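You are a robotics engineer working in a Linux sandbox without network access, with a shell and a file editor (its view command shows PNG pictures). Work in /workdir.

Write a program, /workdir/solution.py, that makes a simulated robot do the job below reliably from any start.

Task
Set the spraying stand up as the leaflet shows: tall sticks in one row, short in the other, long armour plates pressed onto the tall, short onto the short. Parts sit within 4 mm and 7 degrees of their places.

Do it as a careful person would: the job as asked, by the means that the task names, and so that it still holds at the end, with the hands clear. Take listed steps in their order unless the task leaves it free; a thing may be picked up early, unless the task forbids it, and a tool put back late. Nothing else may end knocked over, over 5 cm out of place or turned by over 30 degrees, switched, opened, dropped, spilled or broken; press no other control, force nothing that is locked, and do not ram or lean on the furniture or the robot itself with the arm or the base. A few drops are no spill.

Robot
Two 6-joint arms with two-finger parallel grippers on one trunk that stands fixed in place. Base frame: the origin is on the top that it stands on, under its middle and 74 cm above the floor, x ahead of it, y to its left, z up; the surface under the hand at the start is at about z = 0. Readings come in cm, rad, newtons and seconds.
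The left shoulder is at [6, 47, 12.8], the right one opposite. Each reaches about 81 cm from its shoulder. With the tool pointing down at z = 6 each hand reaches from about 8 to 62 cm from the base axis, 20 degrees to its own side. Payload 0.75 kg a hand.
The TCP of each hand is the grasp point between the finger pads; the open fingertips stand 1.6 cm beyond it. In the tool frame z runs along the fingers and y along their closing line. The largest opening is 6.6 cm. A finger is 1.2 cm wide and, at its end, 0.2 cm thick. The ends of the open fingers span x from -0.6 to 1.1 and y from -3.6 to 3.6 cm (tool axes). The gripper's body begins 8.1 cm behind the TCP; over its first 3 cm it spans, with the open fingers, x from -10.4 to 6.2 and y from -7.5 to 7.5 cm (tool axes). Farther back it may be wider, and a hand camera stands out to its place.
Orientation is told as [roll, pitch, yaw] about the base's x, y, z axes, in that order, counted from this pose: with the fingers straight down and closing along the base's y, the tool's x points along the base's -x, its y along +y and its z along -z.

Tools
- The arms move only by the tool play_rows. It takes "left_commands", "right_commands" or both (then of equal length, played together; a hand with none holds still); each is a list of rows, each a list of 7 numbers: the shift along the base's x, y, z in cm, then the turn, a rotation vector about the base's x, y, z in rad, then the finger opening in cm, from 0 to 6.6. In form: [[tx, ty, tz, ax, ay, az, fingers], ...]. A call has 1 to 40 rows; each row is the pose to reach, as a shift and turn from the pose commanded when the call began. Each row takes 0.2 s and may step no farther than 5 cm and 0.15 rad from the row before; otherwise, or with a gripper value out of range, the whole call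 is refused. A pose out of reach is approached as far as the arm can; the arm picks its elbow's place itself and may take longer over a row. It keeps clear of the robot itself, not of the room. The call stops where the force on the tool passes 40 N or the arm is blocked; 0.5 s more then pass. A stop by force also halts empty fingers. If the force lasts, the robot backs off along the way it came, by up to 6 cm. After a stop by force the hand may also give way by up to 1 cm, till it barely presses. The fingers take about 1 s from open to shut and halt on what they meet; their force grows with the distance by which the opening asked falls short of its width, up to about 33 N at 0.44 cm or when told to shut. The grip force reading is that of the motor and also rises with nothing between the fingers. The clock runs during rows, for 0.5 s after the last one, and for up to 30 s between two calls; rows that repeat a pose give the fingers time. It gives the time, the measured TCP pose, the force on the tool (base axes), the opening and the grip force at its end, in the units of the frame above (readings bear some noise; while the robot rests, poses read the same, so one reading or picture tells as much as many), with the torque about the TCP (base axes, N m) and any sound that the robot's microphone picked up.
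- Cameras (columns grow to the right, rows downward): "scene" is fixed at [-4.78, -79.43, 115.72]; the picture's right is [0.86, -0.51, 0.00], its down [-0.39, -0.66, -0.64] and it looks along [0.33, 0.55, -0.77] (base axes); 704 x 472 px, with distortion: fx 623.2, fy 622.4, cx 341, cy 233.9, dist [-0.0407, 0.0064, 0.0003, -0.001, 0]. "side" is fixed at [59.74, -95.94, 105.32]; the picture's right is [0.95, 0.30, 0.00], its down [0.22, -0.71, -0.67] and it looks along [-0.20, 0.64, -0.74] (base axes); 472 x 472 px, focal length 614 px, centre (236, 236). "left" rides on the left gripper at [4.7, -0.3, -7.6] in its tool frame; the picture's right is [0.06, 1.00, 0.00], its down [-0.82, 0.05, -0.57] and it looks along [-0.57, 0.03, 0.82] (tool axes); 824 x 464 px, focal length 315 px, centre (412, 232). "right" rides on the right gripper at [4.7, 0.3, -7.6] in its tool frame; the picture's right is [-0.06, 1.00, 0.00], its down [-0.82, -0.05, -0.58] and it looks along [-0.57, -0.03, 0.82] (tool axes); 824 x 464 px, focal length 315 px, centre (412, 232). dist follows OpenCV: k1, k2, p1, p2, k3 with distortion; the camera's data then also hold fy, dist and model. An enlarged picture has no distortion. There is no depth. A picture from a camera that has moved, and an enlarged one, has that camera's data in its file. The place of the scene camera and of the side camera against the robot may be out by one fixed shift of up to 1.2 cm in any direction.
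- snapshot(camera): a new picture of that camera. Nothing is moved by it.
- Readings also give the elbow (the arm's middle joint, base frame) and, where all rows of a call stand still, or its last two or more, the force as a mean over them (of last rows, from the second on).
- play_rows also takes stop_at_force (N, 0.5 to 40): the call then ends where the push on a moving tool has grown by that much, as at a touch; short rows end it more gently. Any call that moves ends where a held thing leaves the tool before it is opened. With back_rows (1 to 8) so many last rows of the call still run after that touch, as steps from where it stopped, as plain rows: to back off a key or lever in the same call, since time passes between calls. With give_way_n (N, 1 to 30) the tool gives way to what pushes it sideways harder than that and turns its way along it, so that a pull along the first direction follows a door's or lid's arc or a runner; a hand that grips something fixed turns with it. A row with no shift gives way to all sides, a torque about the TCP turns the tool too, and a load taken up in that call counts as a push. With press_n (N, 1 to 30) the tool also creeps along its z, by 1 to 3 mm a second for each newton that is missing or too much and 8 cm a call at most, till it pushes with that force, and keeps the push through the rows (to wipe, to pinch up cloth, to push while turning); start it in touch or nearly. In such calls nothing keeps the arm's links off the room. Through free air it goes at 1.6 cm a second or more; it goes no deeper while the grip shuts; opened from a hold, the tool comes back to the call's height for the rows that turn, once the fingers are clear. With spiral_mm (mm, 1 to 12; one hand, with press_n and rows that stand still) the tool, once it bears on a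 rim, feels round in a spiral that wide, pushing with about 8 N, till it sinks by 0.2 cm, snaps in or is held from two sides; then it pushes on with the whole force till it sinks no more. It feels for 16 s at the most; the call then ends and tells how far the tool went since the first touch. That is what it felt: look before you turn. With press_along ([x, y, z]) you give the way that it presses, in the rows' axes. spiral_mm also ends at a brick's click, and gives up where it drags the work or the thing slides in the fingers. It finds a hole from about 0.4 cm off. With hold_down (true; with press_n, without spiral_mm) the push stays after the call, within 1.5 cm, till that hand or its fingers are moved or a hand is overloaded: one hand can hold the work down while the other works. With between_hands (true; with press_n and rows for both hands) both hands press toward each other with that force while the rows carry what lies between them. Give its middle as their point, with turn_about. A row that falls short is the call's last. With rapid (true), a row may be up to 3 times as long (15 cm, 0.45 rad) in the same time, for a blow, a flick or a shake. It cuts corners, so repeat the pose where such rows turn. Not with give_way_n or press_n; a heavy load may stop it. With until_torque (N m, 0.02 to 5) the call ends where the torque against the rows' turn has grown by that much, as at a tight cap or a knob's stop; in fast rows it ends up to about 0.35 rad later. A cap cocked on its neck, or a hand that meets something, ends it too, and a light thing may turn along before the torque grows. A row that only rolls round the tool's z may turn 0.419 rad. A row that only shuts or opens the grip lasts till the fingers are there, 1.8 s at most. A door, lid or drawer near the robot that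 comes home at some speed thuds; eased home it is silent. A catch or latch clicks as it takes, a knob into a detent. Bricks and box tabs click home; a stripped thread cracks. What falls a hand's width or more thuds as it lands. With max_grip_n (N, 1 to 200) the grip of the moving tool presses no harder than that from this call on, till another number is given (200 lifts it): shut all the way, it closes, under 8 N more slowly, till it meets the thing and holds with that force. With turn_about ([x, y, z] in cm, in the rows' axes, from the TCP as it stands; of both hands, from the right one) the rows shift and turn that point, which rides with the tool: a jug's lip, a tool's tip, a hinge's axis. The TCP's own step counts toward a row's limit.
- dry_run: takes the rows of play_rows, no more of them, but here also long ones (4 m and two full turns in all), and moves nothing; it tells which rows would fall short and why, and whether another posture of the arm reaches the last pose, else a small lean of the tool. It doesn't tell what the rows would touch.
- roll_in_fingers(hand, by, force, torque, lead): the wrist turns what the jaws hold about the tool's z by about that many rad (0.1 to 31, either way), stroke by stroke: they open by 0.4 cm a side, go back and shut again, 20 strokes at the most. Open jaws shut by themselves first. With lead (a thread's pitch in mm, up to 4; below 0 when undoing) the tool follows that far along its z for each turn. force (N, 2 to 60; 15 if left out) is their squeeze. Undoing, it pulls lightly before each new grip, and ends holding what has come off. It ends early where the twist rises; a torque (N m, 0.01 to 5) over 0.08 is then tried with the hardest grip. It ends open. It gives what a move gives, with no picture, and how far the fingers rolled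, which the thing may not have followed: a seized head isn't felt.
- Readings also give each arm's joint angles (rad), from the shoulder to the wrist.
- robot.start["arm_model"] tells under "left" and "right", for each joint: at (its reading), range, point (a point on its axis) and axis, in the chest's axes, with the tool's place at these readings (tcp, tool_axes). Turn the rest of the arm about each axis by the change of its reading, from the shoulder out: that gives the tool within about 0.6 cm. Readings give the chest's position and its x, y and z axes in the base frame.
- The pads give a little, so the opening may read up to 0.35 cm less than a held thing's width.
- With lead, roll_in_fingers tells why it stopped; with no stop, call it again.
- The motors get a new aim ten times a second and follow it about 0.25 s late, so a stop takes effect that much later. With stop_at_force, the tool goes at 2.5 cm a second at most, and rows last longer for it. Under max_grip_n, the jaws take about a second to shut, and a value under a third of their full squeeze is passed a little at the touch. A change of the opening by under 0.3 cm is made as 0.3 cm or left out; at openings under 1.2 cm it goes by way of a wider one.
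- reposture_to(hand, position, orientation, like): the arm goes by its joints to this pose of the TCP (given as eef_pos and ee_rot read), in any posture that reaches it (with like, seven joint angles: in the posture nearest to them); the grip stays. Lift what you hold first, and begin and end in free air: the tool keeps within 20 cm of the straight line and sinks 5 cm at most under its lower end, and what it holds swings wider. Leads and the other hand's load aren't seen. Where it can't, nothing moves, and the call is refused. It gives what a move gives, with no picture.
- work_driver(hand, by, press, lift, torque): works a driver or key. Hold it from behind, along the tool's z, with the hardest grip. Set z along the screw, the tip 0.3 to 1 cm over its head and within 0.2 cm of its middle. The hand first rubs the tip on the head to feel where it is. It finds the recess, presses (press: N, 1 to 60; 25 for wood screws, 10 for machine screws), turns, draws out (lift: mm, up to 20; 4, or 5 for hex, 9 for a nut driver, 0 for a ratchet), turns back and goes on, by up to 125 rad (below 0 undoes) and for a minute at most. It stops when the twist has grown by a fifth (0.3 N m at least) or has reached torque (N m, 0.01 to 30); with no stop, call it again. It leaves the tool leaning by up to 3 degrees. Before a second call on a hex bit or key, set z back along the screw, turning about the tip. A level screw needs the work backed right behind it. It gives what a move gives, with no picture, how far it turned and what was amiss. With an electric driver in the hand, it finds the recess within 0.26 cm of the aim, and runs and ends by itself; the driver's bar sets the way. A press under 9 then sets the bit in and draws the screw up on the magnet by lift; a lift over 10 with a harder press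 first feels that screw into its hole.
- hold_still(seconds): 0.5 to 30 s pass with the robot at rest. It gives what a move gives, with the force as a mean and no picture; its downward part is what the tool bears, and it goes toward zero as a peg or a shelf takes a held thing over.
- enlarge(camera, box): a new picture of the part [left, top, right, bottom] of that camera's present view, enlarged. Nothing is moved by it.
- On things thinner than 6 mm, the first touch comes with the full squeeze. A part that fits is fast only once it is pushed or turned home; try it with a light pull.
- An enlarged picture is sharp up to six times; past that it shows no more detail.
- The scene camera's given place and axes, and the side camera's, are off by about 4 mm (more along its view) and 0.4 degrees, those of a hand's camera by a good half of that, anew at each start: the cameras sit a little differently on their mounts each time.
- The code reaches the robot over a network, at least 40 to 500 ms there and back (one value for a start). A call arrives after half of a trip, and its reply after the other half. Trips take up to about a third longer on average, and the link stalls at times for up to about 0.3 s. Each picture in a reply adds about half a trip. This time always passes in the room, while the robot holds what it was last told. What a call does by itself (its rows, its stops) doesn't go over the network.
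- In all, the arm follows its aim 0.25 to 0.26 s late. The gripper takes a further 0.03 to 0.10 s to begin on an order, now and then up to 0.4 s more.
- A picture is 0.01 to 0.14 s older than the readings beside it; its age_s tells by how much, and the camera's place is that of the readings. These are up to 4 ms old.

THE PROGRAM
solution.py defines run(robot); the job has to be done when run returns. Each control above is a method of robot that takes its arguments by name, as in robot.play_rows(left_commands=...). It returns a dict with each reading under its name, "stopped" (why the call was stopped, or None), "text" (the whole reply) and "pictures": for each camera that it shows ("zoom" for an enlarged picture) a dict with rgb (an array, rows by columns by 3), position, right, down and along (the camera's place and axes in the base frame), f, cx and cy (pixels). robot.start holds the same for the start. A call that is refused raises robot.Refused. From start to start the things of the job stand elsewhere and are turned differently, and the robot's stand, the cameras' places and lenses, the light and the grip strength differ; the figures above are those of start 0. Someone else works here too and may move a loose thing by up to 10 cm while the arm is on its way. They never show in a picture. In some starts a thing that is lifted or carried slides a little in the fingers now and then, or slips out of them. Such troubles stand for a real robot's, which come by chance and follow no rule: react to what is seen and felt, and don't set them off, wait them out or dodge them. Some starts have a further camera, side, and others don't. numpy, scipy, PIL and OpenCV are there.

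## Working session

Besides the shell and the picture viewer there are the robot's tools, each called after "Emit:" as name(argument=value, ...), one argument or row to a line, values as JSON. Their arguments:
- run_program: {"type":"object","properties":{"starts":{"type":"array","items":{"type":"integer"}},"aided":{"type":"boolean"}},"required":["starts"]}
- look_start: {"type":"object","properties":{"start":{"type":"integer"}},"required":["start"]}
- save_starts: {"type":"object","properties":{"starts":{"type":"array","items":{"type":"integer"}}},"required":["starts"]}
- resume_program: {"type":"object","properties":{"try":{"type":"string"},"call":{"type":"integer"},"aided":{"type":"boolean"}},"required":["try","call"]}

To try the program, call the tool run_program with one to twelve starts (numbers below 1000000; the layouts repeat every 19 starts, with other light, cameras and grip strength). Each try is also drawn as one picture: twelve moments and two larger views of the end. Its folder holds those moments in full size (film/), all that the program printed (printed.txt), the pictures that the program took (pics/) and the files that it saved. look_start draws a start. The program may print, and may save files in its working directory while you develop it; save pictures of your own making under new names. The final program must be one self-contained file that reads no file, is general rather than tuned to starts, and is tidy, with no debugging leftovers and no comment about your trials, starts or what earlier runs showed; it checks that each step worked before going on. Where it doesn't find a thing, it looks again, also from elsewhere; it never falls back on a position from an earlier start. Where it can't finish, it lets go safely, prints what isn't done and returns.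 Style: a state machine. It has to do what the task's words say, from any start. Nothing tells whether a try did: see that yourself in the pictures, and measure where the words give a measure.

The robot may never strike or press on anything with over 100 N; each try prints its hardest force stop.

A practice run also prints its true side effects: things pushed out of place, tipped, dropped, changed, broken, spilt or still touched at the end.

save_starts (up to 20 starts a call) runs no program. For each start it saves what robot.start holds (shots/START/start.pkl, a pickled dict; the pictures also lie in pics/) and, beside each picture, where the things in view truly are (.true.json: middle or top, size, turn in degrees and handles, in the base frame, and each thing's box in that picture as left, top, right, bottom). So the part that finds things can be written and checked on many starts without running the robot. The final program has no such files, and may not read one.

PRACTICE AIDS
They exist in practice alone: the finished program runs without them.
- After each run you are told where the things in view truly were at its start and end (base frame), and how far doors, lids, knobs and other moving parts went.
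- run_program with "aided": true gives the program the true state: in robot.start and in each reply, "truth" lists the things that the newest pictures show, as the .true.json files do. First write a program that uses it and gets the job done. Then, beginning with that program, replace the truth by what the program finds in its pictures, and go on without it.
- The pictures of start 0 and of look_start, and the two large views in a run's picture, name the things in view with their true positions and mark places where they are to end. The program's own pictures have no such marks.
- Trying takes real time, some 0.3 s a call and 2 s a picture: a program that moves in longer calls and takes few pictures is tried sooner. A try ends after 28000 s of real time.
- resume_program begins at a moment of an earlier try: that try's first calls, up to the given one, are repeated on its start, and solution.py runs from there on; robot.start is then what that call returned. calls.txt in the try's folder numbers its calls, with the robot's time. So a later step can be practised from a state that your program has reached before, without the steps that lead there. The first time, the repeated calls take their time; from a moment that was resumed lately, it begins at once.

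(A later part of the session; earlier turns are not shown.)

```bash
cd /workdir; cat src/10_head.py src/20_kin.py src/25_arm.py
```

```text
"""Sets up the spraying stand: tall sticks, long plates, short sticks, short plates.

The arms are calibrated as they work, from what the hand cameras see of the
mat's grid and the stand's rings. Every part is located, picked, measured in
the fingers, put in its place and then checked in a new picture.
Lengths are in cm, angles in rad; poses are 4 x 4 matrices in the base frame.
"""
import copy
import enum
import itertools
from dataclasses import dataclass, field

import cv2
import numpy as np
from scipy.ndimage import gaussian_filter1d
from scipy.optimize import least_squares
from scipy.spatial.transform import Rotation

DEG = np.pi / 180
PIXEL_CENTRE = 0.5
EX, EY, EZ = np.eye(3)
CORNERS = np.array(list(itertools.product((-1, 1), repeat=3)))

# Sizes of the things on the table.
MAT_HALF = np.array([15.0, 40.0])
MAT_TOP = 0.8
GRID_STEP = 5.0
GRID_MARGIN = 2.0
LABEL = np.array([[x, y, MAT_TOP] for x in (-15.1, -13.2) for y in (21.5, 37.7)])
STAND_HALF = np.array([5.8, 11.3])
STAND_TOP = 3.2
HOLE_PITCH = 5.4
RING_RADIUS = 0.78
RACK_HALF = np.array([1.8, 10.5, 0.95])
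RACK_TOP = 2.7
RACK_HOLES = np.array([[0, y, RACK_HALF[2]] for y in (-7.5, -2.5, 2.5, 7.5)])
LEAFLET_WIDTH, LEAFLET_LENGTH, LEAFLET_SLOPE = 42.5, 28.0, 56 * DEG
HOLES = np.array([[row * HOLE_PITCH / 2, col * HOLE_PITCH / 2, STAND_TOP]
                  for row in (1, -1) for col in (-3, -1, 1, 3)])


class Trouble(Exception):
    """A step did not work; the state machine decides what to do about it."""


# ---------------------------------------------------------------- geometry

def unit(v):
    v = np.asarray(v, float)
    return v / np.maximum(np.linalg.norm(v, axis=-1, keepdims=True), 1e-12)


def rot(vector):
    return Rotation.from_rotvec(vector).as_matrix()


def rotvec(matrix):
    return Rotation.from_matrix(matrix).as_rotvec()


def pose(position=(0, 0, 0), rotation=None):
    T = np.eye(4)
    T[:3, 3] = position
    if rotation is not None:
        T[:3, :3] = rotation
    return T


def flat_pose(x, y, yaw, z=0.0):
    return pose((x, y, z), rot(EZ * yaw))


def inv(T):
    return pose(-T[:3, :3].T @ T[:3, 3], T[:3, :3].T)


def apply(T, points):
    return np.asarray(points, float) @ T[:3, :3].T + T[:3, 3]


def shifted(T, shift):
    T = np.array(T)
    T[..., :3, 3] += shift
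    return T


def backed(T, distance):
    """Tool poses drawn back along their fingers."""
    return shifted(T, -distance * T[..., :3, 2])


def nudged(T, step):
    """T shifted by step[:3] and turned by step[3:], both in its own axes."""
    return T @ pose(step[:3], rot(step[3:]))


def offset(A, B):
    """The step that nudges A onto B."""
    D = inv(A) @ B
    return np.r_[D[:3, 3], rotvec(D[:3, :3])]


def is_near(A, B, distance, angle):
    step = offset(A, B)
    return np.linalg.norm(step[:3]) < distance and np.linalg.norm(step[3:]) < angle


def angle_between(a, b):
    return float(np.arccos(np.clip(unit(a) @ unit(b), -1, 1)))


def angle_about(axis, a, b):
    """Signed angle about axis from a to b; a and b may be stacks of vectors."""
    a = a - (a @ axis)[..., None] * axis
    b = b - (b @ axis)[..., None] * axis
    return np.arctan2(np.cross(a, b) @ axis, np.sum(a * b, -1))


def wrap(angle):
    return (angle + np.pi) % (2 * np.pi) - np.pi


def ramp(value, low, high):
    return np.clip((value - low) / (high - low), 0, 1)


def orthonormal(columns):
    u, _, v = np.linalg.svd(np.array(columns, float).T)
    return u @ v


def camera_pose(picture):
    return pose(picture["position"], orthonormal([picture[key] for key in ("right", "down", "along")]))


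def tool_rotation(yaw, lean=0.0):
    """Fingers down, then leant towards the heading yaw; the camera trails behind."""
    return rot(EZ * yaw) @ rot(-EY * lean) @ np.diag([-1.0, 1.0, -1.0])


# -------------------------------------------------------------- kinematics

class Kinematics:
    """Forward and inverse kinematics of one arm, for stacks of postures."""
    MOVING = [0, 1, 3, 4, 5, 6]

    def __init__(self, model, chest):
        self.q0 = np.array(model["at"])[self.MOVING]
        self.limits = np.array(model["range"])[self.MOVING]
        self.points = np.array(model["point"])[self.MOVING] + chest
        self.axes = unit(np.array(model["axis"])[self.MOVING])
        self.tool = pose(np.array(model["tcp"]) + chest, orthonormal(model["tool_axes"]))
        self.cross = np.array([np.cross(np.eye(3), axis) for axis in self.axes])
        self.shoulder, elbow, wrist = self.points[[1, 2, 4]]
        self.wrist_in_tool = apply(inv(self.tool), wrist)
        outward = unit((wrist - self.shoulder) * [1, 1, 0])
        bones = np.array([elbow - self.shoulder, wrist - elbow])
        self.lengths = np.linalg.norm(bones, axis=1)
        upper, fore = np.arctan2(bones[:, 2], bones @ outward)
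        self.angles0 = np.array([np.arctan2(outward[1], outward[0]), upper, fore - upper])
        self.signs = np.sign([self.axes[0, 2], *(self.axes[1:3] @ np.cross(outward, EZ))])
        self.bend0 = angle_about(self.axes[4], self.axes[3], self.axes[5])

    def _turn(self, joint, angle):
        K, angle = self.cross[joint], np.asarray(angle)[..., None, None]
        return np.eye(3) + np.sin(angle) * K + (1 - np.cos(angle)) * (K @ K)

    def chain(self, q):
        """Tool poses, and a point and the axis of every joint."""
        q = np.asarray(q, float)
        R = np.broadcast_to(np.eye(3), q.shape[:-1] + (3, 3))
        t = np.zeros(q.shape[:-1] + (3,))
        points, axes = [], []
        for j in range(6):
            points.append(R @ self.points[j] + t)
            axes.append(R @ self.axes[j])
            R = R @ self._turn(j, q[..., j] - self.q0[j])
            t = points[-1] - R @ self.points[j]
        T = np.zeros(q.shape[:-1] + (4, 4))
        T[..., :3, :3], T[..., :3, 3], T[..., 3, 3] = R, t, 1
        return T @ self.tool, np.stack(points, -2), np.stack(axes, -2)

    def forward(self, q):
        return self.chain(q)[0]

    def inverse(self, T):
        """Elbow-up postures for the tool poses T; NaN where out of reach."""
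        R = T[..., :3, :3]
        wrist = R @ self.wrist_in_tool + T[..., :3, 3] - self.shoulder
        span = np.linalg.norm(wrist, axis=-1)
        a, b = self.lengths
        with np.errstate(invalid="ignore"):
            upper = np.arcsin(wrist[..., 2] / span) + np.arccos((a * a + span ** 2 - b * b) / (2 * a * span))
            elbow = -np.arccos((span ** 2 - a * a - b * b) / (2 * a * b))
        angles = np.stack([np.arctan2(wrist[..., 1], wrist[..., 0]), upper, elbow], -1)
        turn = np.zeros(span.shape + (6,))
        turn[..., :3] = wrap(angles - self.angles0) * self.signs
        arm = self._turn(0, turn[..., 0]) @ self._turn(1, turn[..., 1]) @ self._turn(2, turn[..., 2])
        rest = np.swapaxes(arm, -1, -2) @ R @ self.tool[:3, :3].T
        roll_axis = rest @ self.axes[5]
        bend = np.arccos(np.clip(roll_axis @ self.axes[3], -1, 1))
        turn[..., 4] = np.sign(self.bend0) * bend - self.bend0
        bent = self._turn(4, turn[..., 4])
        turn[..., 3] = angle_about(self.axes[3], bent @ self.axes[5], roll_axis)
        rest = np.swapaxes(self._turn(3, turn[..., 3]) @ bent, -1, -2) @ rest
        turn[..., 5] = angle_about(self.axes[5], self.axes[4], rest @ self.axes[4])
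        return wrap(self.q0 + turn)

    def comfort(self, q):
        """Least room left (rad) to a joint limit, a stretched elbow or a straight wrist."""
        limits = np.minimum(q - self.limits[:, 0], self.limits[:, 1] - q).min(-1)
        elbow = -(self.angles0[2] + self.signs[2] * (q[..., 2] - self.q0[2])) - 0.35
        wrist = np.abs(self.bend0 + q[..., 4] - self.q0[4]) - 0.25
        return np.nan_to_num(np.minimum(limits, np.minimum(elbow, wrist)), nan=-9.0)

    def gravity_arms(self, q):
        """Lever of the hand's weight about each joint, in units of 30 cm."""
        T, points, axes = self.chain(q)
        centre = T[..., :3, 3] - 12 * T[..., :3, 2] - 2 * T[..., :3, 0]
        return np.sum(axes * np.cross(centre[..., None, :] - points, -EZ), -1) / 30


class Calibration:
    """Kalman filter over both arms' errors and the stand's place on the mat."""
    OFFSET, SAG, PLAY, BASE, EYE = slice(0, 6), slice(6, 12), slice(12, 18), slice(18, 21), slice(21, 27)
    SIZE = 27
    PLAY_SIGMA = np.array([1.5, 1.5, 1.5, 2.5, 2.5, 3.0]) * 1e-3

    def __init__(self, names, stand):
        per_arm = np.r_[np.array([2, 2, 2, 4, 4, 4]) * DEG, 0, 0.01, 0.01, 0.02, 0.02, 0,
                        self.PLAY_SIGMA, 1.5, 1.5, 0.4, [0.25] * 3, [0.3 * DEG] * 3]
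        self.blocks = {name: slice(3 + i * self.SIZE, 3 + (i + 1) * self.SIZE) for i, name in enumerate(names)}
        self.x = np.r_[stand, np.zeros(self.SIZE * len(names))]
        self.P = np.diag(np.r_[0.5, 0.5, 1.0 * DEG, np.tile(per_arm, len(names))] ** 2)

    @property
    def stand(self):
        return flat_pose(*self.x[:3])

    def errors(self, name):
        return self.x[self.blocks[name]]

    def loosen_stand(self):
        """A push may shift the stand within its cleats."""
        self.P[:3, :3] += np.diag([0.06, 0.06, 0.25 * DEG]) ** 2

    def forget_play(self, name, travel):
        """The play in a joint changes as the arm moves on."""
        keep = np.exp(-(np.abs(travel) + 0.3 * np.abs(travel).max()) / 0.15)
        index = np.arange(len(self.x))[self.blocks[name]][self.PLAY]
        self.x[index] *= keep
        self.P[index] *= keep[:, None]
        self.P[:, index] *= keep
        self.P[index, index] += (1 - keep ** 2) * self.PLAY_SIGMA ** 2


# -------------------------------------------------------------------- arms

WIDE_OPEN = 6.6
FINGER_TIP = 1.65
# Cross-sections of a finger in tool axes: z, x from, x to, gap behind the pad, thickness.
FINGER = np.array([[FINGER_TIP, -0.35, 0.7, 0.0, 0.2], [0.0, -1.0, 0.95, 0.05, 0.9], [-2.0, -2.0, 1.45, 0.2, 1.8],
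                   [-4.6, -3.2, 2.5, 0.4, 2.7], [-5.6, -3.0, 2.4, 0.4, 2.7]])
# Balls that cover the rest of the hand, in tool axes: x, y, z, radius.
HAND_BODY = np.array([[x, y, -8.6, 1.7] for x in (-1.4, 1.4) for y in np.linspace(-6.3, 6.3, 8)]
                     + [[4.8, y, -8.7, 1.9] for y in (-0.7, 0.7)] + [[3.2, 0, -11.0, 2.2]]
                     + [[x, 0, -11.7, 3.0] for x in (-4.5, -7.3, -10.0)]
                     + [[0, y, -12.0, 3.3] for y in (-2, 2)] + [[0, 0, -16.0, 3.5], [0, 0, -20.0, 4.0]])


def finger_corners(opening, side, sections=FINGER):
    return np.array([[x, side * (opening / 2 + y), z]
                     for z, x0, x1, y0, y1 in sections for x in (x0, x1) for y in (y0, y1)])


def finger_skin():
    """Small balls spread over the surface of the shut finger on the +y side."""
    balls = []
    for z in (FINGER_TIP, 1.0, 0.3, -0.5, -1.3, -2.2, -3.3, -4.6, -6.2):
        x0, x1, y0, y1 = (np.interp(-z, -FINGER[:, 0], FINGER[:, k]) for k in range(1, 5))
        balls += [[x, y, z, 0.2 * ramp(-z, 0, 4)]
                  for x in np.linspace(x0, x1, int((x1 - x0) / 1.3) + 2) for y in (y0, y1)]
    return np.array(balls)


FINGER_SKIN = finger_skin()


def hand_balls(opening):
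    finger = FINGER_SKIN + [0, opening / 2, 0, 0]
    return np.vstack([finger, finger * [1, -1, 1, 1], HAND_BODY])


class Arm:
    """One arm: where its hand truly is, and moves that allow for the joints' friction and give."""
    FRICTION = np.array([2.5, 10.5, 7.5, 3.0, 3.0, 2.5]) * 1e-3
    STICKING = np.array([0, 1, 1, 0, 0, 0])
    STIFFNESS = np.array([90, 280, 340, 60, 220, 50]) * 100.0

    def __init__(self, robot, name, calibration):
        self.robot, self.name, self.calibration = robot, name, calibration
        start = robot.start
        self.kin = Kinematics(start["arm_model"][name], np.array(start["chest position"]))
        self.side = np.sign(self.kin.shoulder[1])
        self.grip = WIDE_OPEN
        self.snaps = self.looks = 0
        self.read(start)
        self.eye = inv(self.kin.forward(self.q)) @ camera_pose(start["pictures"][name])
        self.command = self.q_seen = self.q

    def read(self, reply):
        angles = Rotation.from_euler("xyz", reply[self.name + "_ee_rot"]).as_matrix()
        q = self.kin.inverse(pose(reply[self.name + "_eef_pos"], angles @ tool_rotation(0)))
        joints = np.array(reply[self.name + "_joint angles"])[Kinematics.MOVING]
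        self.q = (q + joints) / 2 if np.all(np.abs(q - joints) < 0.02) else joints
        self.opening = reply[self.name + "_opening"]
        self.snaps += "snap" in str(reply.get("heard", ""))

    def read_camera(self, camera):
        """Takes the joints' state from a picture's camera pose, and averages the camera's place on the hand."""
        self.looks += 1
        if self.looks < 6:
            self.eye = nudged(self.eye, offset(self.eye, inv(self.kin.forward(self.q)) @ camera) / (self.looks + 1))
        q = self.kin.inverse(camera @ inv(self.eye))
        self.q = q if np.all(np.abs(q - self.q) < 0.02) else self.q
        self.calibration.forget_play(self.name, self.q - self.q_seen)
        self.q_seen = self.q

    def _bias(self, q, errors):
        C = Calibration
        return errors[..., C.OFFSET] + errors[..., C.PLAY] + errors[..., C.SAG] * self.kin.gravity_arms(q)

    def tool_at(self, q, errors=None):
        """The true tool pose at these joint readings."""
        errors = self.calibration.errors(self.name) if errors is None else errors
        T = self.kin.forward(q + self._bias(q, errors))
        T[..., :3, 3] += errors[..., Calibration.BASE]
        return T

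    def camera_in_tool(self, errors=None):
        errors = self.calibration.errors(self.name) if errors is None else errors
        return nudged(self.eye, errors[Calibration.EYE])

    @property
    def tool(self):
        return self.tool_at(self.q)

    def joints_for(self, T):
        """The joint readings at which the tool truly has the poses T."""
        errors = self.calibration.errors(self.name)
        q = self.kin.inverse(shifted(np.asarray(T), -errors[Calibration.BASE]))
        return q - self._bias(q - errors[Calibration.OFFSET], errors)

    def bones(self, q):
        """The true tool poses, and the places of shoulder, elbow and wrist."""
        errors = self.calibration.errors(self.name)
        tools, points, _ = self.kin.chain(q + self._bias(q, errors))
        return shifted(tools, errors[Calibration.BASE]), points[..., [1, 2, 4], :] + errors[Calibration.BASE]

    def play(self, commands):
        """Sends joint commands as rows; returns why the call stopped, or None."""
        origin, poses = self.kin.forward(self.command), self.kin.forward(commands)
        rows = np.c_[poses[:, :3, 3] - origin[:3, 3], rotvec(poses[:, :3, :3] @ origin[:3, :3].T),
                     np.full(len(poses), self.grip)]
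        reply = self.robot.play_rows(**{self.name + "_commands": rows.tolist()})
        self.read(reply)
        self.command = self.q if reply["stopped"] else commands[-1]
        return reply["stopped"]

    def run(self, commands):
        for part in np.array_split(np.array(commands), -(-len(commands) // 22)):
            stopped = self.play(part)
            if stopped:
                raise Trouble(f"the {self.name} arm was stopped: {stopped}")

    def _eased(self, a, b, speed):
        """Joint commands from a to b, gentle at both ends and within the limits of a row."""
        poses = self.kin.forward(np.linspace(a, b, 21))
        shift = np.linalg.norm(np.diff(poses[:, :3, 3], axis=0), axis=1).max() * 20
        turn = np.linalg.norm(rotvec(poses[1:, :3, :3] @ poses[:-1, :3, :3].swapaxes(1, 2)), axis=1).max() * 20
        count = max(1, int(np.ceil(max(shift / speed, turn / 0.135))))
        pace = np.ones(1) if count == 1 else np.r_[0.5, np.ones(count - 1), 0.5]
        return list(a + (np.cumsum(pace) / pace.sum())[:, None] * (b - a))

    def move(self, waypoints, speed=4.0):
        """Moves through joint waypoints, each command leading its goal by the joint's friction."""
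        if not np.all(np.isfinite(waypoints)):
            raise Trouble(f"a pose is out of the {self.name} arm's reach")
        start = q = self.q
        lead, commands = self.command - q, []
        for goal in waypoints:
            command = q + lead
            lead = lead + (np.sign(goal - q) * self.FRICTION - lead) * ramp(np.abs(goal - q), 0.0008, 0.003)
            commands += self._eased(command, goal + lead, speed)
            q = goal
        lead = lead * self.STICKING
        self.run(commands + commands[-1:] + [q + lead])
        lag = np.clip(self.command - self.q, -self.FRICTION, self.FRICTION)
        self.command = self.q + np.where(np.abs(q - start) > 0.015, lead, lag)

    def glide(self, T, speed=1.5):
        """Moves the tool straight to the pose T."""
        start, way = self.tool, offset(self.tool, T)
        count = int(np.ceil(max(np.linalg.norm(way[:3]) / 1.5, np.linalg.norm(way[3:]) / 0.1, 1)))
        self.move(self.joints_for([nudged(start, way * k / count) for k in range(1, count + 1)]), speed)

    def _levers(self, point):
        """How a point of the tool moves with each joint."""
        tool, pivots, axes = self.kin.chain(self.q)
        return np.cross(axes, apply(tool, point) - pivots).T

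    def _sidestep(self, point, target):
        """The change, in the joints that stick least, that brings a point of the tool plumb over target."""
        ease = np.array([1.0, 0.0, 0.0, 1.5, 2.0, 0.0])
        J = self._levers(point)[:2] * ease
        return ease * (J.T @ np.linalg.solve(J @ J.T + 9 * np.eye(2), (target - apply(self.tool, point))[:2]))

    def trim(self, point, target, tolerance=0.1):
        for _ in range(3):
            if np.linalg.norm((target - apply(self.tool, point))[:2]) > tolerance:
                self.move([self.q + self._sidestep(point, target)], speed=1.0)

    def creep(self, point, target, stride=0.5):
        """Takes a point of the tool up or down to target in short steps that keep it plumb; stops if held up."""
        way, stalls = np.sign(target[2] - apply(self.tool, point)[2]), 0
        while stalls < 2:
            height = apply(self.tool, point)[2]
            left = way * (target[2] - height)
            if left < 0.12:
                break
            step = left / np.ceil(left / stride)
            here, there = self.joints_for([self.tool, shifted(self.tool, way * step * EZ)])
            self.move([self.q + there - here + 0.8 * self._sidestep(point, target)], speed=0.6)
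            stalls += way * (apply(self.tool, point)[2] - height) < 0.3 * step

    def settle(self, T, point, speed=1.0):
        """Glides to the pose T and brings a point of the tool to its place there; returns the miss."""
        target = apply(T, point)
        for _ in range(2):
            self.glide(T, speed)
            if abs(apply(self.tool, point)[2] - target[2]) < 0.12:
                break
        self.trim(point, target)
        return np.linalg.norm(apply(self.tool, point) - target)

    def push(self, point, forces):
        """Presses down with a point of the tool, by each force in turn, without letting it wander sideways."""
        tool, start, levers = self.kin.forward(self.q), apply(self.tool, point), self._levers(point)
        aside = np.zeros(2)
        for force in forces:
            gone = apply(self.tool, point) - start
            aside = aside - 0.5 * gone[:2]
            give = -levers[2] * force / self.STIFFNESS
            command = (self.kin.inverse(shifted(tool, np.r_[aside, gone[2]]))
                       + give + np.tanh(give / self.FRICTION) * self.FRICTION)
            self.run([(command + self.command) / 2, command, command])
            yield force

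    def relax(self):
        self.run(self._eased(self.command, self.q, 1.5))

        self.grip = float(min(opening, WIDE_OPEN))
        self.run([self.command] * 3)
```

```bash
cd /workdir; cat src/30_view.py src/50_things.py
```

```text
# ---------------------------------------------------------------- pictures

# Log colour ratios (red / green, blue / green), counted from the plates' grey.
CHROMA = {"mat": (-0.375, 0.40), "wood": (0.195, -0.28), "grey": (0.0, 0.0),
          "red": (0.96, -0.19), "yellow": (0.33, -1.10)}


def log_colours(rgb):
    logs = np.log(cv2.GaussianBlur(rgb.astype(np.float32), (0, 0), 0.8) + 4)
    return np.dstack([logs[..., 0] - logs[..., 1], logs[..., 2] - logs[..., 1], logs[..., 1]])


def white_balance(rgb):
    """A camera's colour cast and exposure, from the blue of the mat."""
    logs = log_colours(rgb)
    blue = (logs[..., 1] - logs[..., 0] > 0.35) & (logs[..., 2] > np.log(45))
    if blue.mean() < 0.01:
        return None
    return (np.median(logs[blue], 0) - [*CHROMA["mat"], 0]).astype(np.float32)


def sample(image, pixels):
    """Bilinear values of an image at an array of pixel positions; bytes count from 0 to 1."""
    flat = np.nan_to_num(pixels.reshape(-1, 2), nan=-9.0).clip(-9, 9999).astype(np.float32)
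    padded = np.pad(flat, ((0, -len(flat) % 512 + 512), (0, 0))).reshape(-1, 512, 2)
    values = cv2.remap(image, padded, None, cv2.INTER_LINEAR) / np.float32(255 if image.dtype == np.uint8 else 1)
    return values.reshape((-1,) + image.shape[2:])[:len(flat)].reshape(pixels.shape[:-1] + image.shape[2:])


def grown(mask, pixels):
    kernel = np.ones((2 * abs(pixels) + 1,) * 2, np.uint8)
    return cv2.dilate(mask, kernel) if pixels > 0 else cv2.erode(mask, kernel)


class View:
    """One picture, with its camera's pose T and its pixels sorted by colour."""

    def __init__(self, picture, balance):
        self.T = camera_pose(picture)
        self.f, self.centre = picture["f"], np.array([picture["cx"], picture["cy"]]) - PIXEL_CENTRE
        rgb = np.ascontiguousarray(picture["rgb"])
        if "dist" in picture:
            given = np.array([[self.f, 0, self.centre[0]], [0, picture["fy"], self.centre[1]], [0, 0, 1]])
            plain = np.array([[self.f, 0, self.centre[0]], [0, self.f, self.centre[1]], [0, 0, 1]])
            rgb = cv2.undistort(rgb, given, np.array(picture["dist"], float), None, plain)
        self.rgb = (cv2.GaussianBlur(rgb.astype(np.float32), (0, 0), 0.6) * 256).astype(np.uint16)
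        logs = log_colours(rgb) - balance
        a, b, light = cv2.split(logs)
        lit, shade = ramp(light, -1.5, -1.1), ramp(light, -0.8, -1.3)
        grey = (ramp(b - a, -0.33, -0.21) * ramp(b - a, 0.42, 0.26) * ramp(np.abs(a + b), 0.3, 0.2)
                * ramp(light, -0.75, -0.45))
        masks = {
            "mat": ramp(b - a, 0.38, 0.55) * lit,
            "wood": ramp(np.hypot(a - 0.22, b + 0.32), 0.24, 0.16) * lit,
            "grey": grey,
            "white": grey * ramp(light, -0.1, 0.2),
            "dark": ramp(light, -0.6, -0.8),
            "red": ramp(a + 0.1 * shade, 0.45, 0.65) * ramp(a + b, 0.15, 0.35),
            "yellow": ramp(-b, 0.52, 0.66) * ramp(-b - a, 0.2, 0.34),
            "free": np.pad(np.ones(np.array(a.shape) - 4), 2),
        }
        self.masks = {name: (mask * 255).astype(np.uint8) for name, mask in masks.items()}
        self.tool = None

    @property
    def eye(self):
        return self.T[:3, 3]

    def blank(self):
        return np.zeros_like(self.masks["free"])

    def silhouette(self, points, image=None):
        """Paints the convex hull of these points, as far as they lie before the camera."""
        image = self.blank() if image is None else image
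        pixels = self.project(points)
        pixels = pixels[np.isfinite(pixels).all(1)]
        if len(pixels) > 2:
            cv2.fillConvexPoly(image, cv2.convexHull(pixels.round().astype(np.int32)), 255)
        return image

    def hide_fingers(self, opening):
        cover = self.blank()
        for side in (-1, 1):
            self.silhouette(apply(self.tool, finger_corners(opening, side)), cover)
        near = grown(cover, 10) * (self.masks["dark"] > 127)
        self.masks["free"] = np.pad(~grown(grown(cover, -5) | near, 1)[2:-2, 2:-2], 2)

    def blend_label(self, mat):
        """Counts the mat's white label, with its letters, as mat: what lies on it is less bright."""
        corners = apply(mat, LABEL)
        area = (grown(self.silhouette(corners), 1) > 0) & (self.masks["free"] > 0)
        if area.any():
            light = np.log(self.rgb[..., 1] / np.float32(256) + 4)
            paper = (area & (light > np.percentile(light[area], 85) - 0.07)).astype(np.uint8)
            size = int(min(0.22 * self.scale_at(corners.mean(0)), 8)) + 1
            paper = grown(grown(paper, size + 1), -size) > 0
            self.masks["grey"][paper], self.masks["mat"][paper] = 0, 255

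    def cropped(self, centre, radius):
        """The part of the view that shows this ball, or None."""
        depth = (centre - self.eye) @ self.T[:3, 2]
        if depth < 2:
            return None
        pixel, size = self.project(centre), np.array(self.rgb.shape[1::-1])
        reach = radius * self.f * np.linalg.norm(centre - self.eye) / depth ** 2 + 12
        low, high = (np.clip(pixel + sign * reach, 0, size).astype(int) for sign in (-1, 1))
        if np.any(high - low < 12):
            return None
        crop, window = copy.copy(self), np.s_[low[1]:high[1], low[0]:high[0]]
        crop.centre, crop.rgb = self.centre - low, self.rgb[window].copy()
        crop.masks = {name: mask[window].copy() for name, mask in self.masks.items()}
        return crop

    def pixel_grid(self, step):
        height, width = self.rgb.shape[:2]
        return np.stack(np.meshgrid(np.arange(0, width, step), np.arange(0, height, step)), -1)

    def scale_at(self, point):
        """Pixels for each cm."""
        return self.f / max((point - self.eye) @ self.T[:3, 2], 1.0)

    def project(self, points):
        local = (np.asarray(points, float) - self.eye) @ self.T[:3, :3]
        depth = np.where(local[..., 2:] > 0.5, local[..., 2:], np.nan)
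        return local[..., :2] / depth * self.f + self.centre

    def rays(self, pixels):
        xy = (np.asarray(pixels, float) - self.centre) / self.f
        return np.concatenate([xy, np.ones(xy.shape[:-1] + (1,))], -1) @ self.T[:3, :3].T

    def on_level(self, pixels, z):
        rays = self.rays(pixels)
        return self.eye + rays * (z - self.eye[2]) / np.minimum(rays[..., 2:], -1e-3)

    def colour_at(self, name, points):
        return sample(self.masks[name], self.project(points))

    def shows(self, points):
        return self.colour_at("free", points) > 0.99

    def _normals(self, points, outward, tangents):
        """Pixels of edge points, the edges' normals there, and how these pixels follow a shift."""
        pixels = self.project(points)
        along = unit(self.project(points + 0.01 * tangents) - pixels)
        normals = along[:, ::-1] * [1, -1]
        if outward is not None:
            normals *= np.sign(np.sum((self.project(points + 0.01 * outward) - pixels) * normals, 1))[:, None]
        return pixels, along, normals

    def gradient(self, points, normals):
        """Pixels moved along the normals for each cm that the points are shifted."""
        local = (points - self.eye) @ self.T[:3, :3]
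        rows = np.c_[normals, -np.sum(normals * local[:, :2], 1) / local[:, 2]]
        return (rows * self.f / local[:, 2:]) @ self.T[:3, :3].T

    def contrast(self, points, tangents, reach):
        """How plainly, from 0 to 1, the picture has an edge within reach of each point."""
        pixels, _, normals = self._normals(points, None, tangents)
        line = pixels[:, None] + np.arange(-reach - 1.5, reach + 1.6, 0.5)[:, None] * normals[:, None]
        logs = np.log(sample(self.rgb, line) / 256 + 12)
        return ramp(np.linalg.norm(logs[:, 6:] - logs[:, :-6], axis=2).max(1), 0.1, 0.35)

    def trace(self, points, tangents, outward, colour, reach, stray=0.0):
        """Seeks near each point an edge of this colour or, with outward None, a bright line on it.

        An edge of any other colour counts by the share stray.
        Returns which points found one, their normals and the pixels where they found it.
        """
        pixels, along, normals = self._normals(points, outward, tangents)
        steps = np.arange(-reach - 3, reach + 3.01, 0.5)
        line = pixels[:, None] + steps[:, None] * normals[:, None]
        free = sample(self.masks["free"], line)
        mask = sample(self.masks[colour], line)
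        profile = sum(sample(self.rgb, line + s * along[:, None]) for s in (-1.5, 0, 1.5)) / (3 * 256)
        inner, outer = np.roll(mask, 5, 1), np.roll(mask, -5, 1)
        if outward is None:
            logs = np.log(profile[..., 0] + profile[..., 1] + 10)
            strength = (gaussian_filter1d(logs, 1.5, 1) - gaussian_filter1d(logs, 5.0, 1)) / 0.012
            gate = inner * outer
        else:
            strength = np.linalg.norm(gaussian_filter1d(profile, 1.5, 1, order=1), axis=2) / 2.0
            gate = np.maximum(np.maximum(inner, np.roll(mask, 3, 1)) * (1 - 0.7 * outer), stray)
            strength = strength ** 0.5
        peaks = (strength >= np.roll(strength, 1, 1)) & (strength > np.roll(strength, -1, 1))
        score = strength * gate * peaks * np.roll(free, 4, 1) * np.roll(free, -4, 1)
        score = np.nan_to_num(score * (np.abs(steps) <= reach) * (1 - 0.35 * (steps / reach) ** 2))
        best = np.clip(score.argmax(1), 1, len(steps) - 2)
        index = np.arange(len(points))
        before, top, after = (strength[index, best + k] for k in (-1, 0, 1))
        fine = np.clip((after - before) / np.maximum(2 * (2 * top - before - after), 1e-6), -0.5, 0.5)
        found = score[index, best] > 0.8
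        return found, normals[found], (pixels + (steps[best] + 0.5 * fine)[:, None] * normals)[found]


def robust_weights(residuals, scale):
    return 1 / (1 + (residuals / scale) ** 2) ** 2


def segment(a, b, step):
    """Evenly spread points on a line, and its direction at each."""
    a, b = np.asarray(a, float), np.asarray(b, float)
    count = max(1, round(np.linalg.norm(b - a) / step))
    points = a + ((np.arange(count) + 0.5) / count)[:, None] * (b - a)
    return points, np.tile(unit(b - a), (count, 1))


def circle(centre, radius, count):
    """Points on a level circle, with its tangents and outward directions."""
    angles = np.arange(count) * 2 * np.pi / count
    outward = np.c_[np.cos(angles), np.sin(angles), np.zeros(count)]
    return centre + radius * outward, np.cross(EZ, outward), outward


def stacked(pieces):
    return [np.concatenate(column) for column in zip(*pieces)]


# ------------------------------------------------------------------- things

def enter_box(origin, rays, half):
    """How far along each ray a box is entered, inf for a miss; all in the box's axes."""
    rays = np.where(np.abs(rays) < 1e-9, 1e-9, rays)
    a, b = (-half - origin) / rays, (half - origin) / rays
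    near, far = np.minimum(a, b).max(-1), np.maximum(a, b).min(-1)
    return np.where((near <= far) & (near > 0), near, np.inf)


class Solids:
    """Boxes, each a pose and half sizes, to keep clear of and to hide things."""
    FAR = 7.0

    def __init__(self, boxes):
        self.boxes = [(T, np.asarray(half, float)) for T, half in boxes]

    def distance(self, points):
        """From each point to the nearest box, up to FAR; negative inside."""
        flat = points.reshape(-1, 3)
        low, high = flat.min(0) - self.FAR, flat.max(0) + self.FAR
        nearest = np.full(len(flat), self.FAR)
        for T, half in self.boxes:
            extent = np.abs(T[:3, :3]) @ half
            if np.all(T[:3, 3] + extent > low) and np.all(T[:3, 3] - extent < high):
                x, y, z = np.abs(T[:3, :3].T @ (flat - T[:3, 3]).T) - half[:, None]
                outside = np.sqrt(np.maximum(x, 0) ** 2 + np.maximum(y, 0) ** 2 + np.maximum(z, 0) ** 2)
                nearest = np.minimum(nearest, outside + np.minimum(np.maximum(np.maximum(x, y), z), 0))
        return nearest.reshape(points.shape[:-1])

    def hit(self, origin, rays):
        return np.min([enter_box((origin - T[:3, 3]) @ T[:3, :3], rays @ T[:3, :3], half)
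                       for T, half in self.boxes], 0)

    def height(self, points):
        """The height of the topmost surface at these places."""
        return 50 - self.hit(points * [1, 1, 0] + 50 * EZ, -EZ)


def grasp(point, yaw, lean, depth):
    """The tool's pose when a point lies between the pads, so far behind the fingertips."""
    R = tool_rotation(yaw * DEG, lean * DEG)
    return pose(point - R @ (0.15, 0, FINGER_TIP - depth), R)


class Grasps:
    """Ways to hold a part: tool poses in its axes, widths, costs, and which will do for mounting it."""

    def __init__(self, rows):
        self.tools, self.widths, self.costs, self.firm = map(np.array, zip(*rows))


class Stick:
    """A painting stick along its z: peg, coloured body, collar, pointed pin."""
    RADIUS, PEG, COLLAR, PIN = 0.6, 1.6, 0.3, 1.0
    ATTITUDES = [rot(EY * 90 * DEG), rot(EY * -90 * DEG)]
    SYMMETRIES = np.array([flat_pose(0, 0, turn * DEG) for turn in range(0, 360, 15)])
    RESTS, SETTLING = ATTITUDES[:1], [0]
    STRAY = 0.0

    def __init__(self, name, length, colour):
        self.name, self.colour = name, colour
        self.half = np.array([self.RADIUS, self.RADIUS, length / 2])
        self.low, self.high = self.PEG - length / 2, length / 2 - self.PIN - self.COLLAR
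        self.seat = -self.low
        self.hull = np.vstack([circle(z * EZ, self.RADIUS, 8)[0] for z in (self.low, self.high)])
        self.balls = np.array([[0, 0, z, self.RADIUS] for z in np.linspace(0.5 - length / 2, length / 2 - 0.5, 9)])
        high = [(grasp((self.high - drop) * EZ, 0, lean, 0.95), 2 * self.RADIUS,
                 0.1 * drop + ramp((self.high - drop - self.low) * np.sin(lean * DEG), 3.6, 5.0) + 0.3 * (lean < 10), True)
                for lean in (5, 15, 24, 32, 39, 46, 53) for drop in (1.3, 2.4)]
        by_tips = [(grasp((self.high - 2.4) * EZ, 0, lean, 0.15), 2 * self.RADIUS, 1.5, lean < 70)
                   for lean in (-45, -38, 52, 60, 67, 90)]
        self.grasps = Grasps(high + by_tips)

    @staticmethod
    def end_on(T, eye):
        """Whether too little of the body shows from there."""
        return abs(unit(eye - T[:3, 3]) @ T[:3, 2]) > np.cos(20 * DEG)

    def depth(self, T):
        """How far it reaches down from its middle."""
        return max(abs(T[2, 2]) * self.half[2], 0.7 * abs(T[2, 2]) * self.half[2] + self.RADIUS)

    @staticmethod
    def levelled(R):
        axis = unit(R[:, 2] * [1, 1, 0])
        return np.c_[-EZ, np.cross(EZ, axis), axis]

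    @staticmethod
    def oddness(T):
        return 0.0

    def core(self, T):
        return apply(T, segment(self.low * EZ, self.high * EZ, 0.5)[0])

    def outline(self, eye):
        """Points on the coloured body's outline as seen from eye, their tangents and outward directions."""
        heading = np.arctan2(eye[1], eye[0])
        grazing = np.arccos(self.RADIUS / max(np.hypot(eye[0], eye[1]), self.RADIUS))
        pieces = []
        for angle in (heading - grazing, heading + grazing):
            outward = rot(EZ * angle) @ EX
            points, tangents = segment(self.low * EZ, self.high * EZ, 0.3)
            pieces.append((points + self.RADIUS * outward, tangents, np.tile(outward, (len(points), 1))))
        for z, end in ((self.low, -1), (self.high, 1)):
            far_side = end < 0 and eye[2] < z
            outward = rot(np.outer(heading + np.pi * far_side + np.linspace(-1, 1, 7), EZ)) @ EX
            pieces.append((z * EZ + self.RADIUS * outward, np.cross(EZ, outward), np.tile(end * EZ, (7, 1))))
        return stacked(pieces)

    def mismatch(self, view, T):
        """Low where the body has its colour and the white collar is at the right end."""
        collar, peg = view.colour_at("grey", apply(T, np.outer([self.high + 0.2, self.low - 0.2], EZ)))
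        return 1 - view.colour_at(self.colour, self.core(T)).mean() + 0.3 * (1 - collar + peg)


import os
K_EDGE,C_EDGE,K_FOUND,K_ODD=eval(os.environ.get("P","0.04,0.6,0.3,0.03"))
class Plate:
    """An armour plate: a channel along its x, open towards -z, with a round socket in its middle."""
    WALL, SOCKET = 0.2, 0.66
    ATTITUDES = [rot(axis * angle * DEG) for axis, angle in
                 ((EX, 0), (EX, 90), (EX, -90), (EX, 180), (EY, 90), (EY, -90))]
    SYMMETRIES = np.array([flat_pose(0, 0, turn * DEG) for turn in (0, 180)])
    RESTS, SETTLING = ATTITUDES[:2], [0, -15 * DEG, 15 * DEG]
    STRAY = 0.6
    colour = "grey"

    def __init__(self, name, length, stick):
        self.name, self.stick = name, stick
        self.half = x, y, z = np.array([length / 2, 0.9, 0.65])
        self.seat = stick.seat + stick.high + stick.COLLAR + z
        self.hull = CORNERS * self.half
        self.balls = np.array([[a, b, 0, z] for a in np.linspace(0.5 - x, x - 0.5, 5) for b in (-0.35, 0.35)])
        self.grasps = Grasps((grasp(np.zeros(3), yaw, lean, depth), width, 2 * (0.45 - depth) + 0.8 * (yaw > 0),
                              yaw == 0 and abs(lean) < 50 and depth > 0)
                             for yaw, width in ((0, 2 * y), (90, length))
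                             for lean in np.arange(-180, 180, 7.5) for depth in (0.45, 0.3, 0.15, -0.1))
        t, inner, roof = self.WALL / 2, y - self.WALL, z - self.WALL
        self.pieces = Solids([(pose((0, 0, z - t)), (x, y, t)), (pose((0, y - t, 0)), (x, t, z)),
                              (pose((0, t - y, 0)), (x, t, z))]
                             + [(flat_pose(0, 0, turn * DEG), (0.95 * self.SOCKET, 0.25, z)) for turn in (0, 45, -45)])
        profile = np.array([[0, -y, z], [0, y, z], [0, y, -z], [0, inner, -z], [0, inner, roof],
                            [0, -inner, roof], [0, -inner, -z], [0, -y, -z]])
        normals = np.cross(EX, unit(np.roll(profile, -1, 0) - profile))
        lines = [(profile[k] - x * EX, profile[k] + x * EX, normals[k] + normals[k - 1], k < 2)
                 for k in (0, 1, 2, 3, 6, 7)]
        lines += [(profile[k] + end, profile[(k + 1) % 8] + end, normals[k] + unit(end), False)
                  for k in range(8) for end in (x * EX, -x * EX)]
        pieces = [(*circle(-z * EZ, radius, 14)[:2], np.tile(-EZ, (14, 1)), np.zeros(14, bool))
                  for radius in (self.SOCKET, 0.35)]
        for a, b, outward, crease in lines:
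            points, tangents = segment(a, b, 0.25)
            pieces.append((points, tangents, np.tile(unit(outward), (len(points), 1)), np.full(len(points), crease)))
        *self.edges, self.creases = stacked(pieces)

    @staticmethod
    def end_on(T, eye):
        return False

    def depth(self, T):
        return np.abs(T[2, :3]) @ self.half

    @staticmethod
    def levelled(R):
        """The nearest attitude in which it lies flat on one of its faces."""
        up = R[:, np.abs(R[2]).argmax()]
        up = up * np.sign(up[2])
        return rot(np.cross(up, EZ) / np.sinc(angle_between(up, EZ) / np.pi)) @ R

    @staticmethod
    def oddness(T):
        """How seldom a plate lies so."""
        return float(T[2, 2] < 0.99) + float(T[2, 2] < -0.5) + 2.0 * (abs(T[2, 0]) > 0.7)

    def core(self, T):
        """Points on the face that lies uppermost, where the light shows its colour."""
        axis = np.abs(T[2, :3]).argmax()
        points = np.mgrid[-0.8:0.8:5j, -0.6:0.6:3j, -0.6:0.6:3j].reshape(3, -1).T
        points[:, axis] = np.sign(T[2, axis])
        return apply(T, points * self.half)

    def _clear(self, eye):
        """For each edge point, how far beyond it the sight goes on, as a share of its distance."""
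        points, _, outward = self.edges
        return self.pieces.hit(eye, points + 0.03 * outward - eye) - 1

    def outline(self, eye):
        """Points on the outline and the outer creases as seen from eye, their tangents and outward directions."""
        beyond = self._clear(eye)
        return [column[np.isinf(beyond) | (self.creases & (beyond > 0))] for column in self.edges]

    def mismatch(self, view, T):
        """Low where the edges that should show do so, the plate covers no ground and nothing round it is grey."""
        scale, eye = view.scale_at(T[:3, 3]), apply(inv(T), view.eye)
        step = max(1, int(scale / 10))
        grey, mat, wood, dark, free = (view.masks[name][::step, ::step] / 255
                                       for name in ("grey", "mat", "wood", "dark", "free"))
        covered = np.isfinite(self.pieces.hit(eye, view.rays(view.pixel_grid(step)) @ T[:3, :3]))
        area = np.sum(np.where(covered, np.maximum(mat, wood) * (1 - dark), grey) * free) * (step / scale) ** 2
        points, tangents = (column[self._clear(eye) > 0] for column in self.edges[:2])
        points, tangents = apply(T, points), tangents @ T[:3, :3].T
        lengths = np.linalg.norm(view.project(points + 0.25 * tangents) - view.project(points), axis=1) / scale
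        plain = view.contrast(points, tangents, round(0.02 * scale))
        return area / 8 + K_EDGE * np.nansum((C_EDGE - plain) * lengths * view.shows(points))


TALL_STICK, SHORT_STICK = Stick("tall stick", 9.9, "red"), Stick("short stick", 6.9, "yellow")
LONG_PLATE, SHORT_PLATE = Plate("long plate", 4.4, TALL_STICK), Plate("short plate", 3.0, SHORT_STICK)
# The leaflet's steps: each kind of part, and the holes of the stand that it goes to.
STEPS = {TALL_STICK: range(0, 4), LONG_PLATE: range(0, 4), SHORT_STICK: range(4, 8), SHORT_PLATE: range(4, 8)}


@dataclass(eq=False)
class Part:
    kind: object
    T: np.ndarray
    sights: list = field(default_factory=list)
    failures: float = 0
    home: bool = False

    @property
    def centre(self):
        return self.T[:3, 3]

    @property
    def upright(self):
        return self.T[2, 2] > np.cos(45 * DEG)


@dataclass(eq=False)
class Place:
    """A pose in which a part rests or is to rest: on the ground, in a hole, or mounted for good."""
    T: np.ndarray
    in_hole: bool = False
    mount: tuple = None
    part: Part = None


@dataclass
class Fit:
    """A part's fitted pose; seen and found are shares of its outline in the first view."""
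    kind: object
    T: np.ndarray
    seen: float
    found: float


def closest_twin(kind, T, other):
    """Of the poses in which the part looks as in T, the one that is turned least from the other."""
    twins = T @ kind.SYMMETRIES
    return twins[np.einsum("nij,ij->n", twins[:, :3, :3], other[:3, :3]).argmax()]


def fit_pose(kind, start, views, frame, sigma, reaches=(0.5, 0.25, 0.12)):
    """Fits a part's outline to the views; it may leave start by about sigma, told in the axes of frame."""
    R, step, T = frame[:3, :3], np.zeros(6), start
    seen = found = 0.0
    for reach in reaches:
        marks = []
        for view in views:
            local, tangents, outward = kind.outline(apply(inv(T), view.eye))
            use = view.shows(apply(T, local))
            scale = view.scale_at(T[:3, 3])
            hits, normals, pixels = view.trace(apply(T, local[use]), tangents[use] @ T[:3, :3].T,
                                               outward[use] @ T[:3, :3].T, kind.colour,
                                               max(2, round(reach * scale)), kind.STRAY)
            marks.append((view, local[use][hits], normals, pixels, scale, use))
        for narrowing in (0.7, 0.4, 0.3):
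            information, pull = np.diag(1 / np.square(sigma)), -step / np.square(sigma)
            for view, local, normals, pixels, scale, use in marks[::-1]:
                points = apply(T, local)
                misses = np.nan_to_num(np.sum((pixels - view.project(points)) * normals, 1), nan=99)
                G = np.nan_to_num(view.gradient(points, normals))
                A = np.c_[G @ R, np.cross(points - frame[:3, 3] - R @ step[:3], G) @ R]
                weighted = A.T * robust_weights(misses, max(narrowing * reach * scale, 1.5)) / (1 + 0.03 * scale) ** 2
                information, pull = information + weighted @ A, pull + weighted @ misses
                seen, found = use.mean(), np.sum(np.abs(misses) < 1 + 0.035 * scale) / max(use.sum(), 1)
            step = step + np.linalg.solve(information, pull)
            T = nudged(frame, step) @ inv(frame) @ start
    return Fit(kind, T, seen, found)


def guesses_from_blob(view, blob, ground, tilt, kinds):
    """Poses on the ground, tilted so, that would give a blob about this outline: each with its error."""
    directions = circle(np.zeros(3), 1, 16)[0][:, :2]
    extent = (blob @ directions.T).max(0) + 0.5
    middle = (blob.min(0) + blob.max(0)) / 2
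    turns = tilt @ rot(np.outer(np.arange(0, 180, 6) * DEG, EZ))
    for kind in kinds:
        for attitude in kind.ATTITUDES:
            rotations = turns @ attitude
            heights = ground + np.abs(rotations[:, 2]) @ kind.half
            centres = np.array([view.on_level(middle, z) for z in heights])
            upper = kind.hull[kind.hull @ attitude[2] > 0]
            for hull in [kind.hull] + [upper] * isinstance(kind, Plate):
                gaps = extent - (view.project(hull @ rotations.swapaxes(1, 2) + centres[:, None]) @ directions.T).max(1)
                shifts = gaps @ directions / 8
                errors = np.nan_to_num(np.abs(gaps - shifts @ directions.T).mean(1), nan=1e3)
                k = errors.argmin()
                T = pose(view.on_level(middle + shifts[k], heights[k]), rotations[k])
                yield errors[k] / view.scale_at(centres[k]), kind, T


def find_rack(views, mat, kind):
    """The pose of the rack in which these sticks stand, or None."""
    scale = 4
    low, high = mat[:2, 3] - MAT_HALF - 3, mat[:2, 3] + MAT_HALF + 3
    levels = RACK_TOP + np.linspace(0.6, kind.high - kind.low - 0.6, 4)
    votes = np.min([sum(top_view(view, kind.colour, z, low, high, scale) for view in views)
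                    / (0.7 + sum(top_view(view, "free", z, low, high, scale) for view in views)) for z in levels], 0)
    votes = cv2.GaussianBlur(votes, (0, 0), 1.5)
    peaks = np.argwhere((votes > 0.25) & (votes == cv2.dilate(votes, np.ones((21, 21))))) / scale + low
    best = (0.0, None)
    for a, b in itertools.combinations(peaks, 2):
        if abs(np.linalg.norm(b - a) - np.ptp(RACK_HOLES[:, 1])) < 1:
            rack = flat_pose(*(a + b) / 2, np.arctan2(a[0] - b[0], b[1] - a[1]), RACK_TOP - RACK_HALF[2])
            score = sample(votes, (apply(rack, RACK_HOLES)[:, :2] - low)[:, ::-1] * scale).mean()
            best = max(best, (score, rack), key=lambda entry: entry[0])
    return best[1] if best[0] > 0.3 else None


def find_leaflet(views, mat):
    """The pose of the middle of the leaflet's foot, or None."""
    scale = 3
    low, high = mat[:2, 3] + [MAT_HALF[0] - 3, -55], mat[:2, 3] + [MAT_HALF[0] + 25, 55]
    paper, wood, blue, free = (sum(top_view(view, name, 0.3, low, high, scale) for view in views)
                               for name in ("grey", "wood", "mat", "free"))
    contrast = (paper - 3 * wood - 3 * blue).clip(-free, free) / (free + 0.3)
    cells = np.moveaxis(np.mgrid[-36:37, -84:85], 0, -1) / scale
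    best = (0.0, None)
    for yaw in np.arange(-15, 15.1, 0.5) * DEG:
        x, y = np.moveaxis(cells @ rot(EZ * yaw)[:2, :2], -1, 0)
        beyond = np.maximum(-x, np.abs(y) - LEAFLET_WIDTH / 2)
        kernel = np.clip(-beyond * scale, -1, 1) * (np.abs(beyond) < 2) * (x < 6)
        scores = cv2.filter2D(contrast, -1, kernel / np.abs(kernel).sum(), borderType=cv2.BORDER_CONSTANT)
        if scores.max() > best[0]:
            best = scores.max(), flat_pose(*(np.unravel_index(scores.argmax(), scores.shape) + low * scale) / scale, yaw)
    return best[1] if best[0] > 0.3 else None
```

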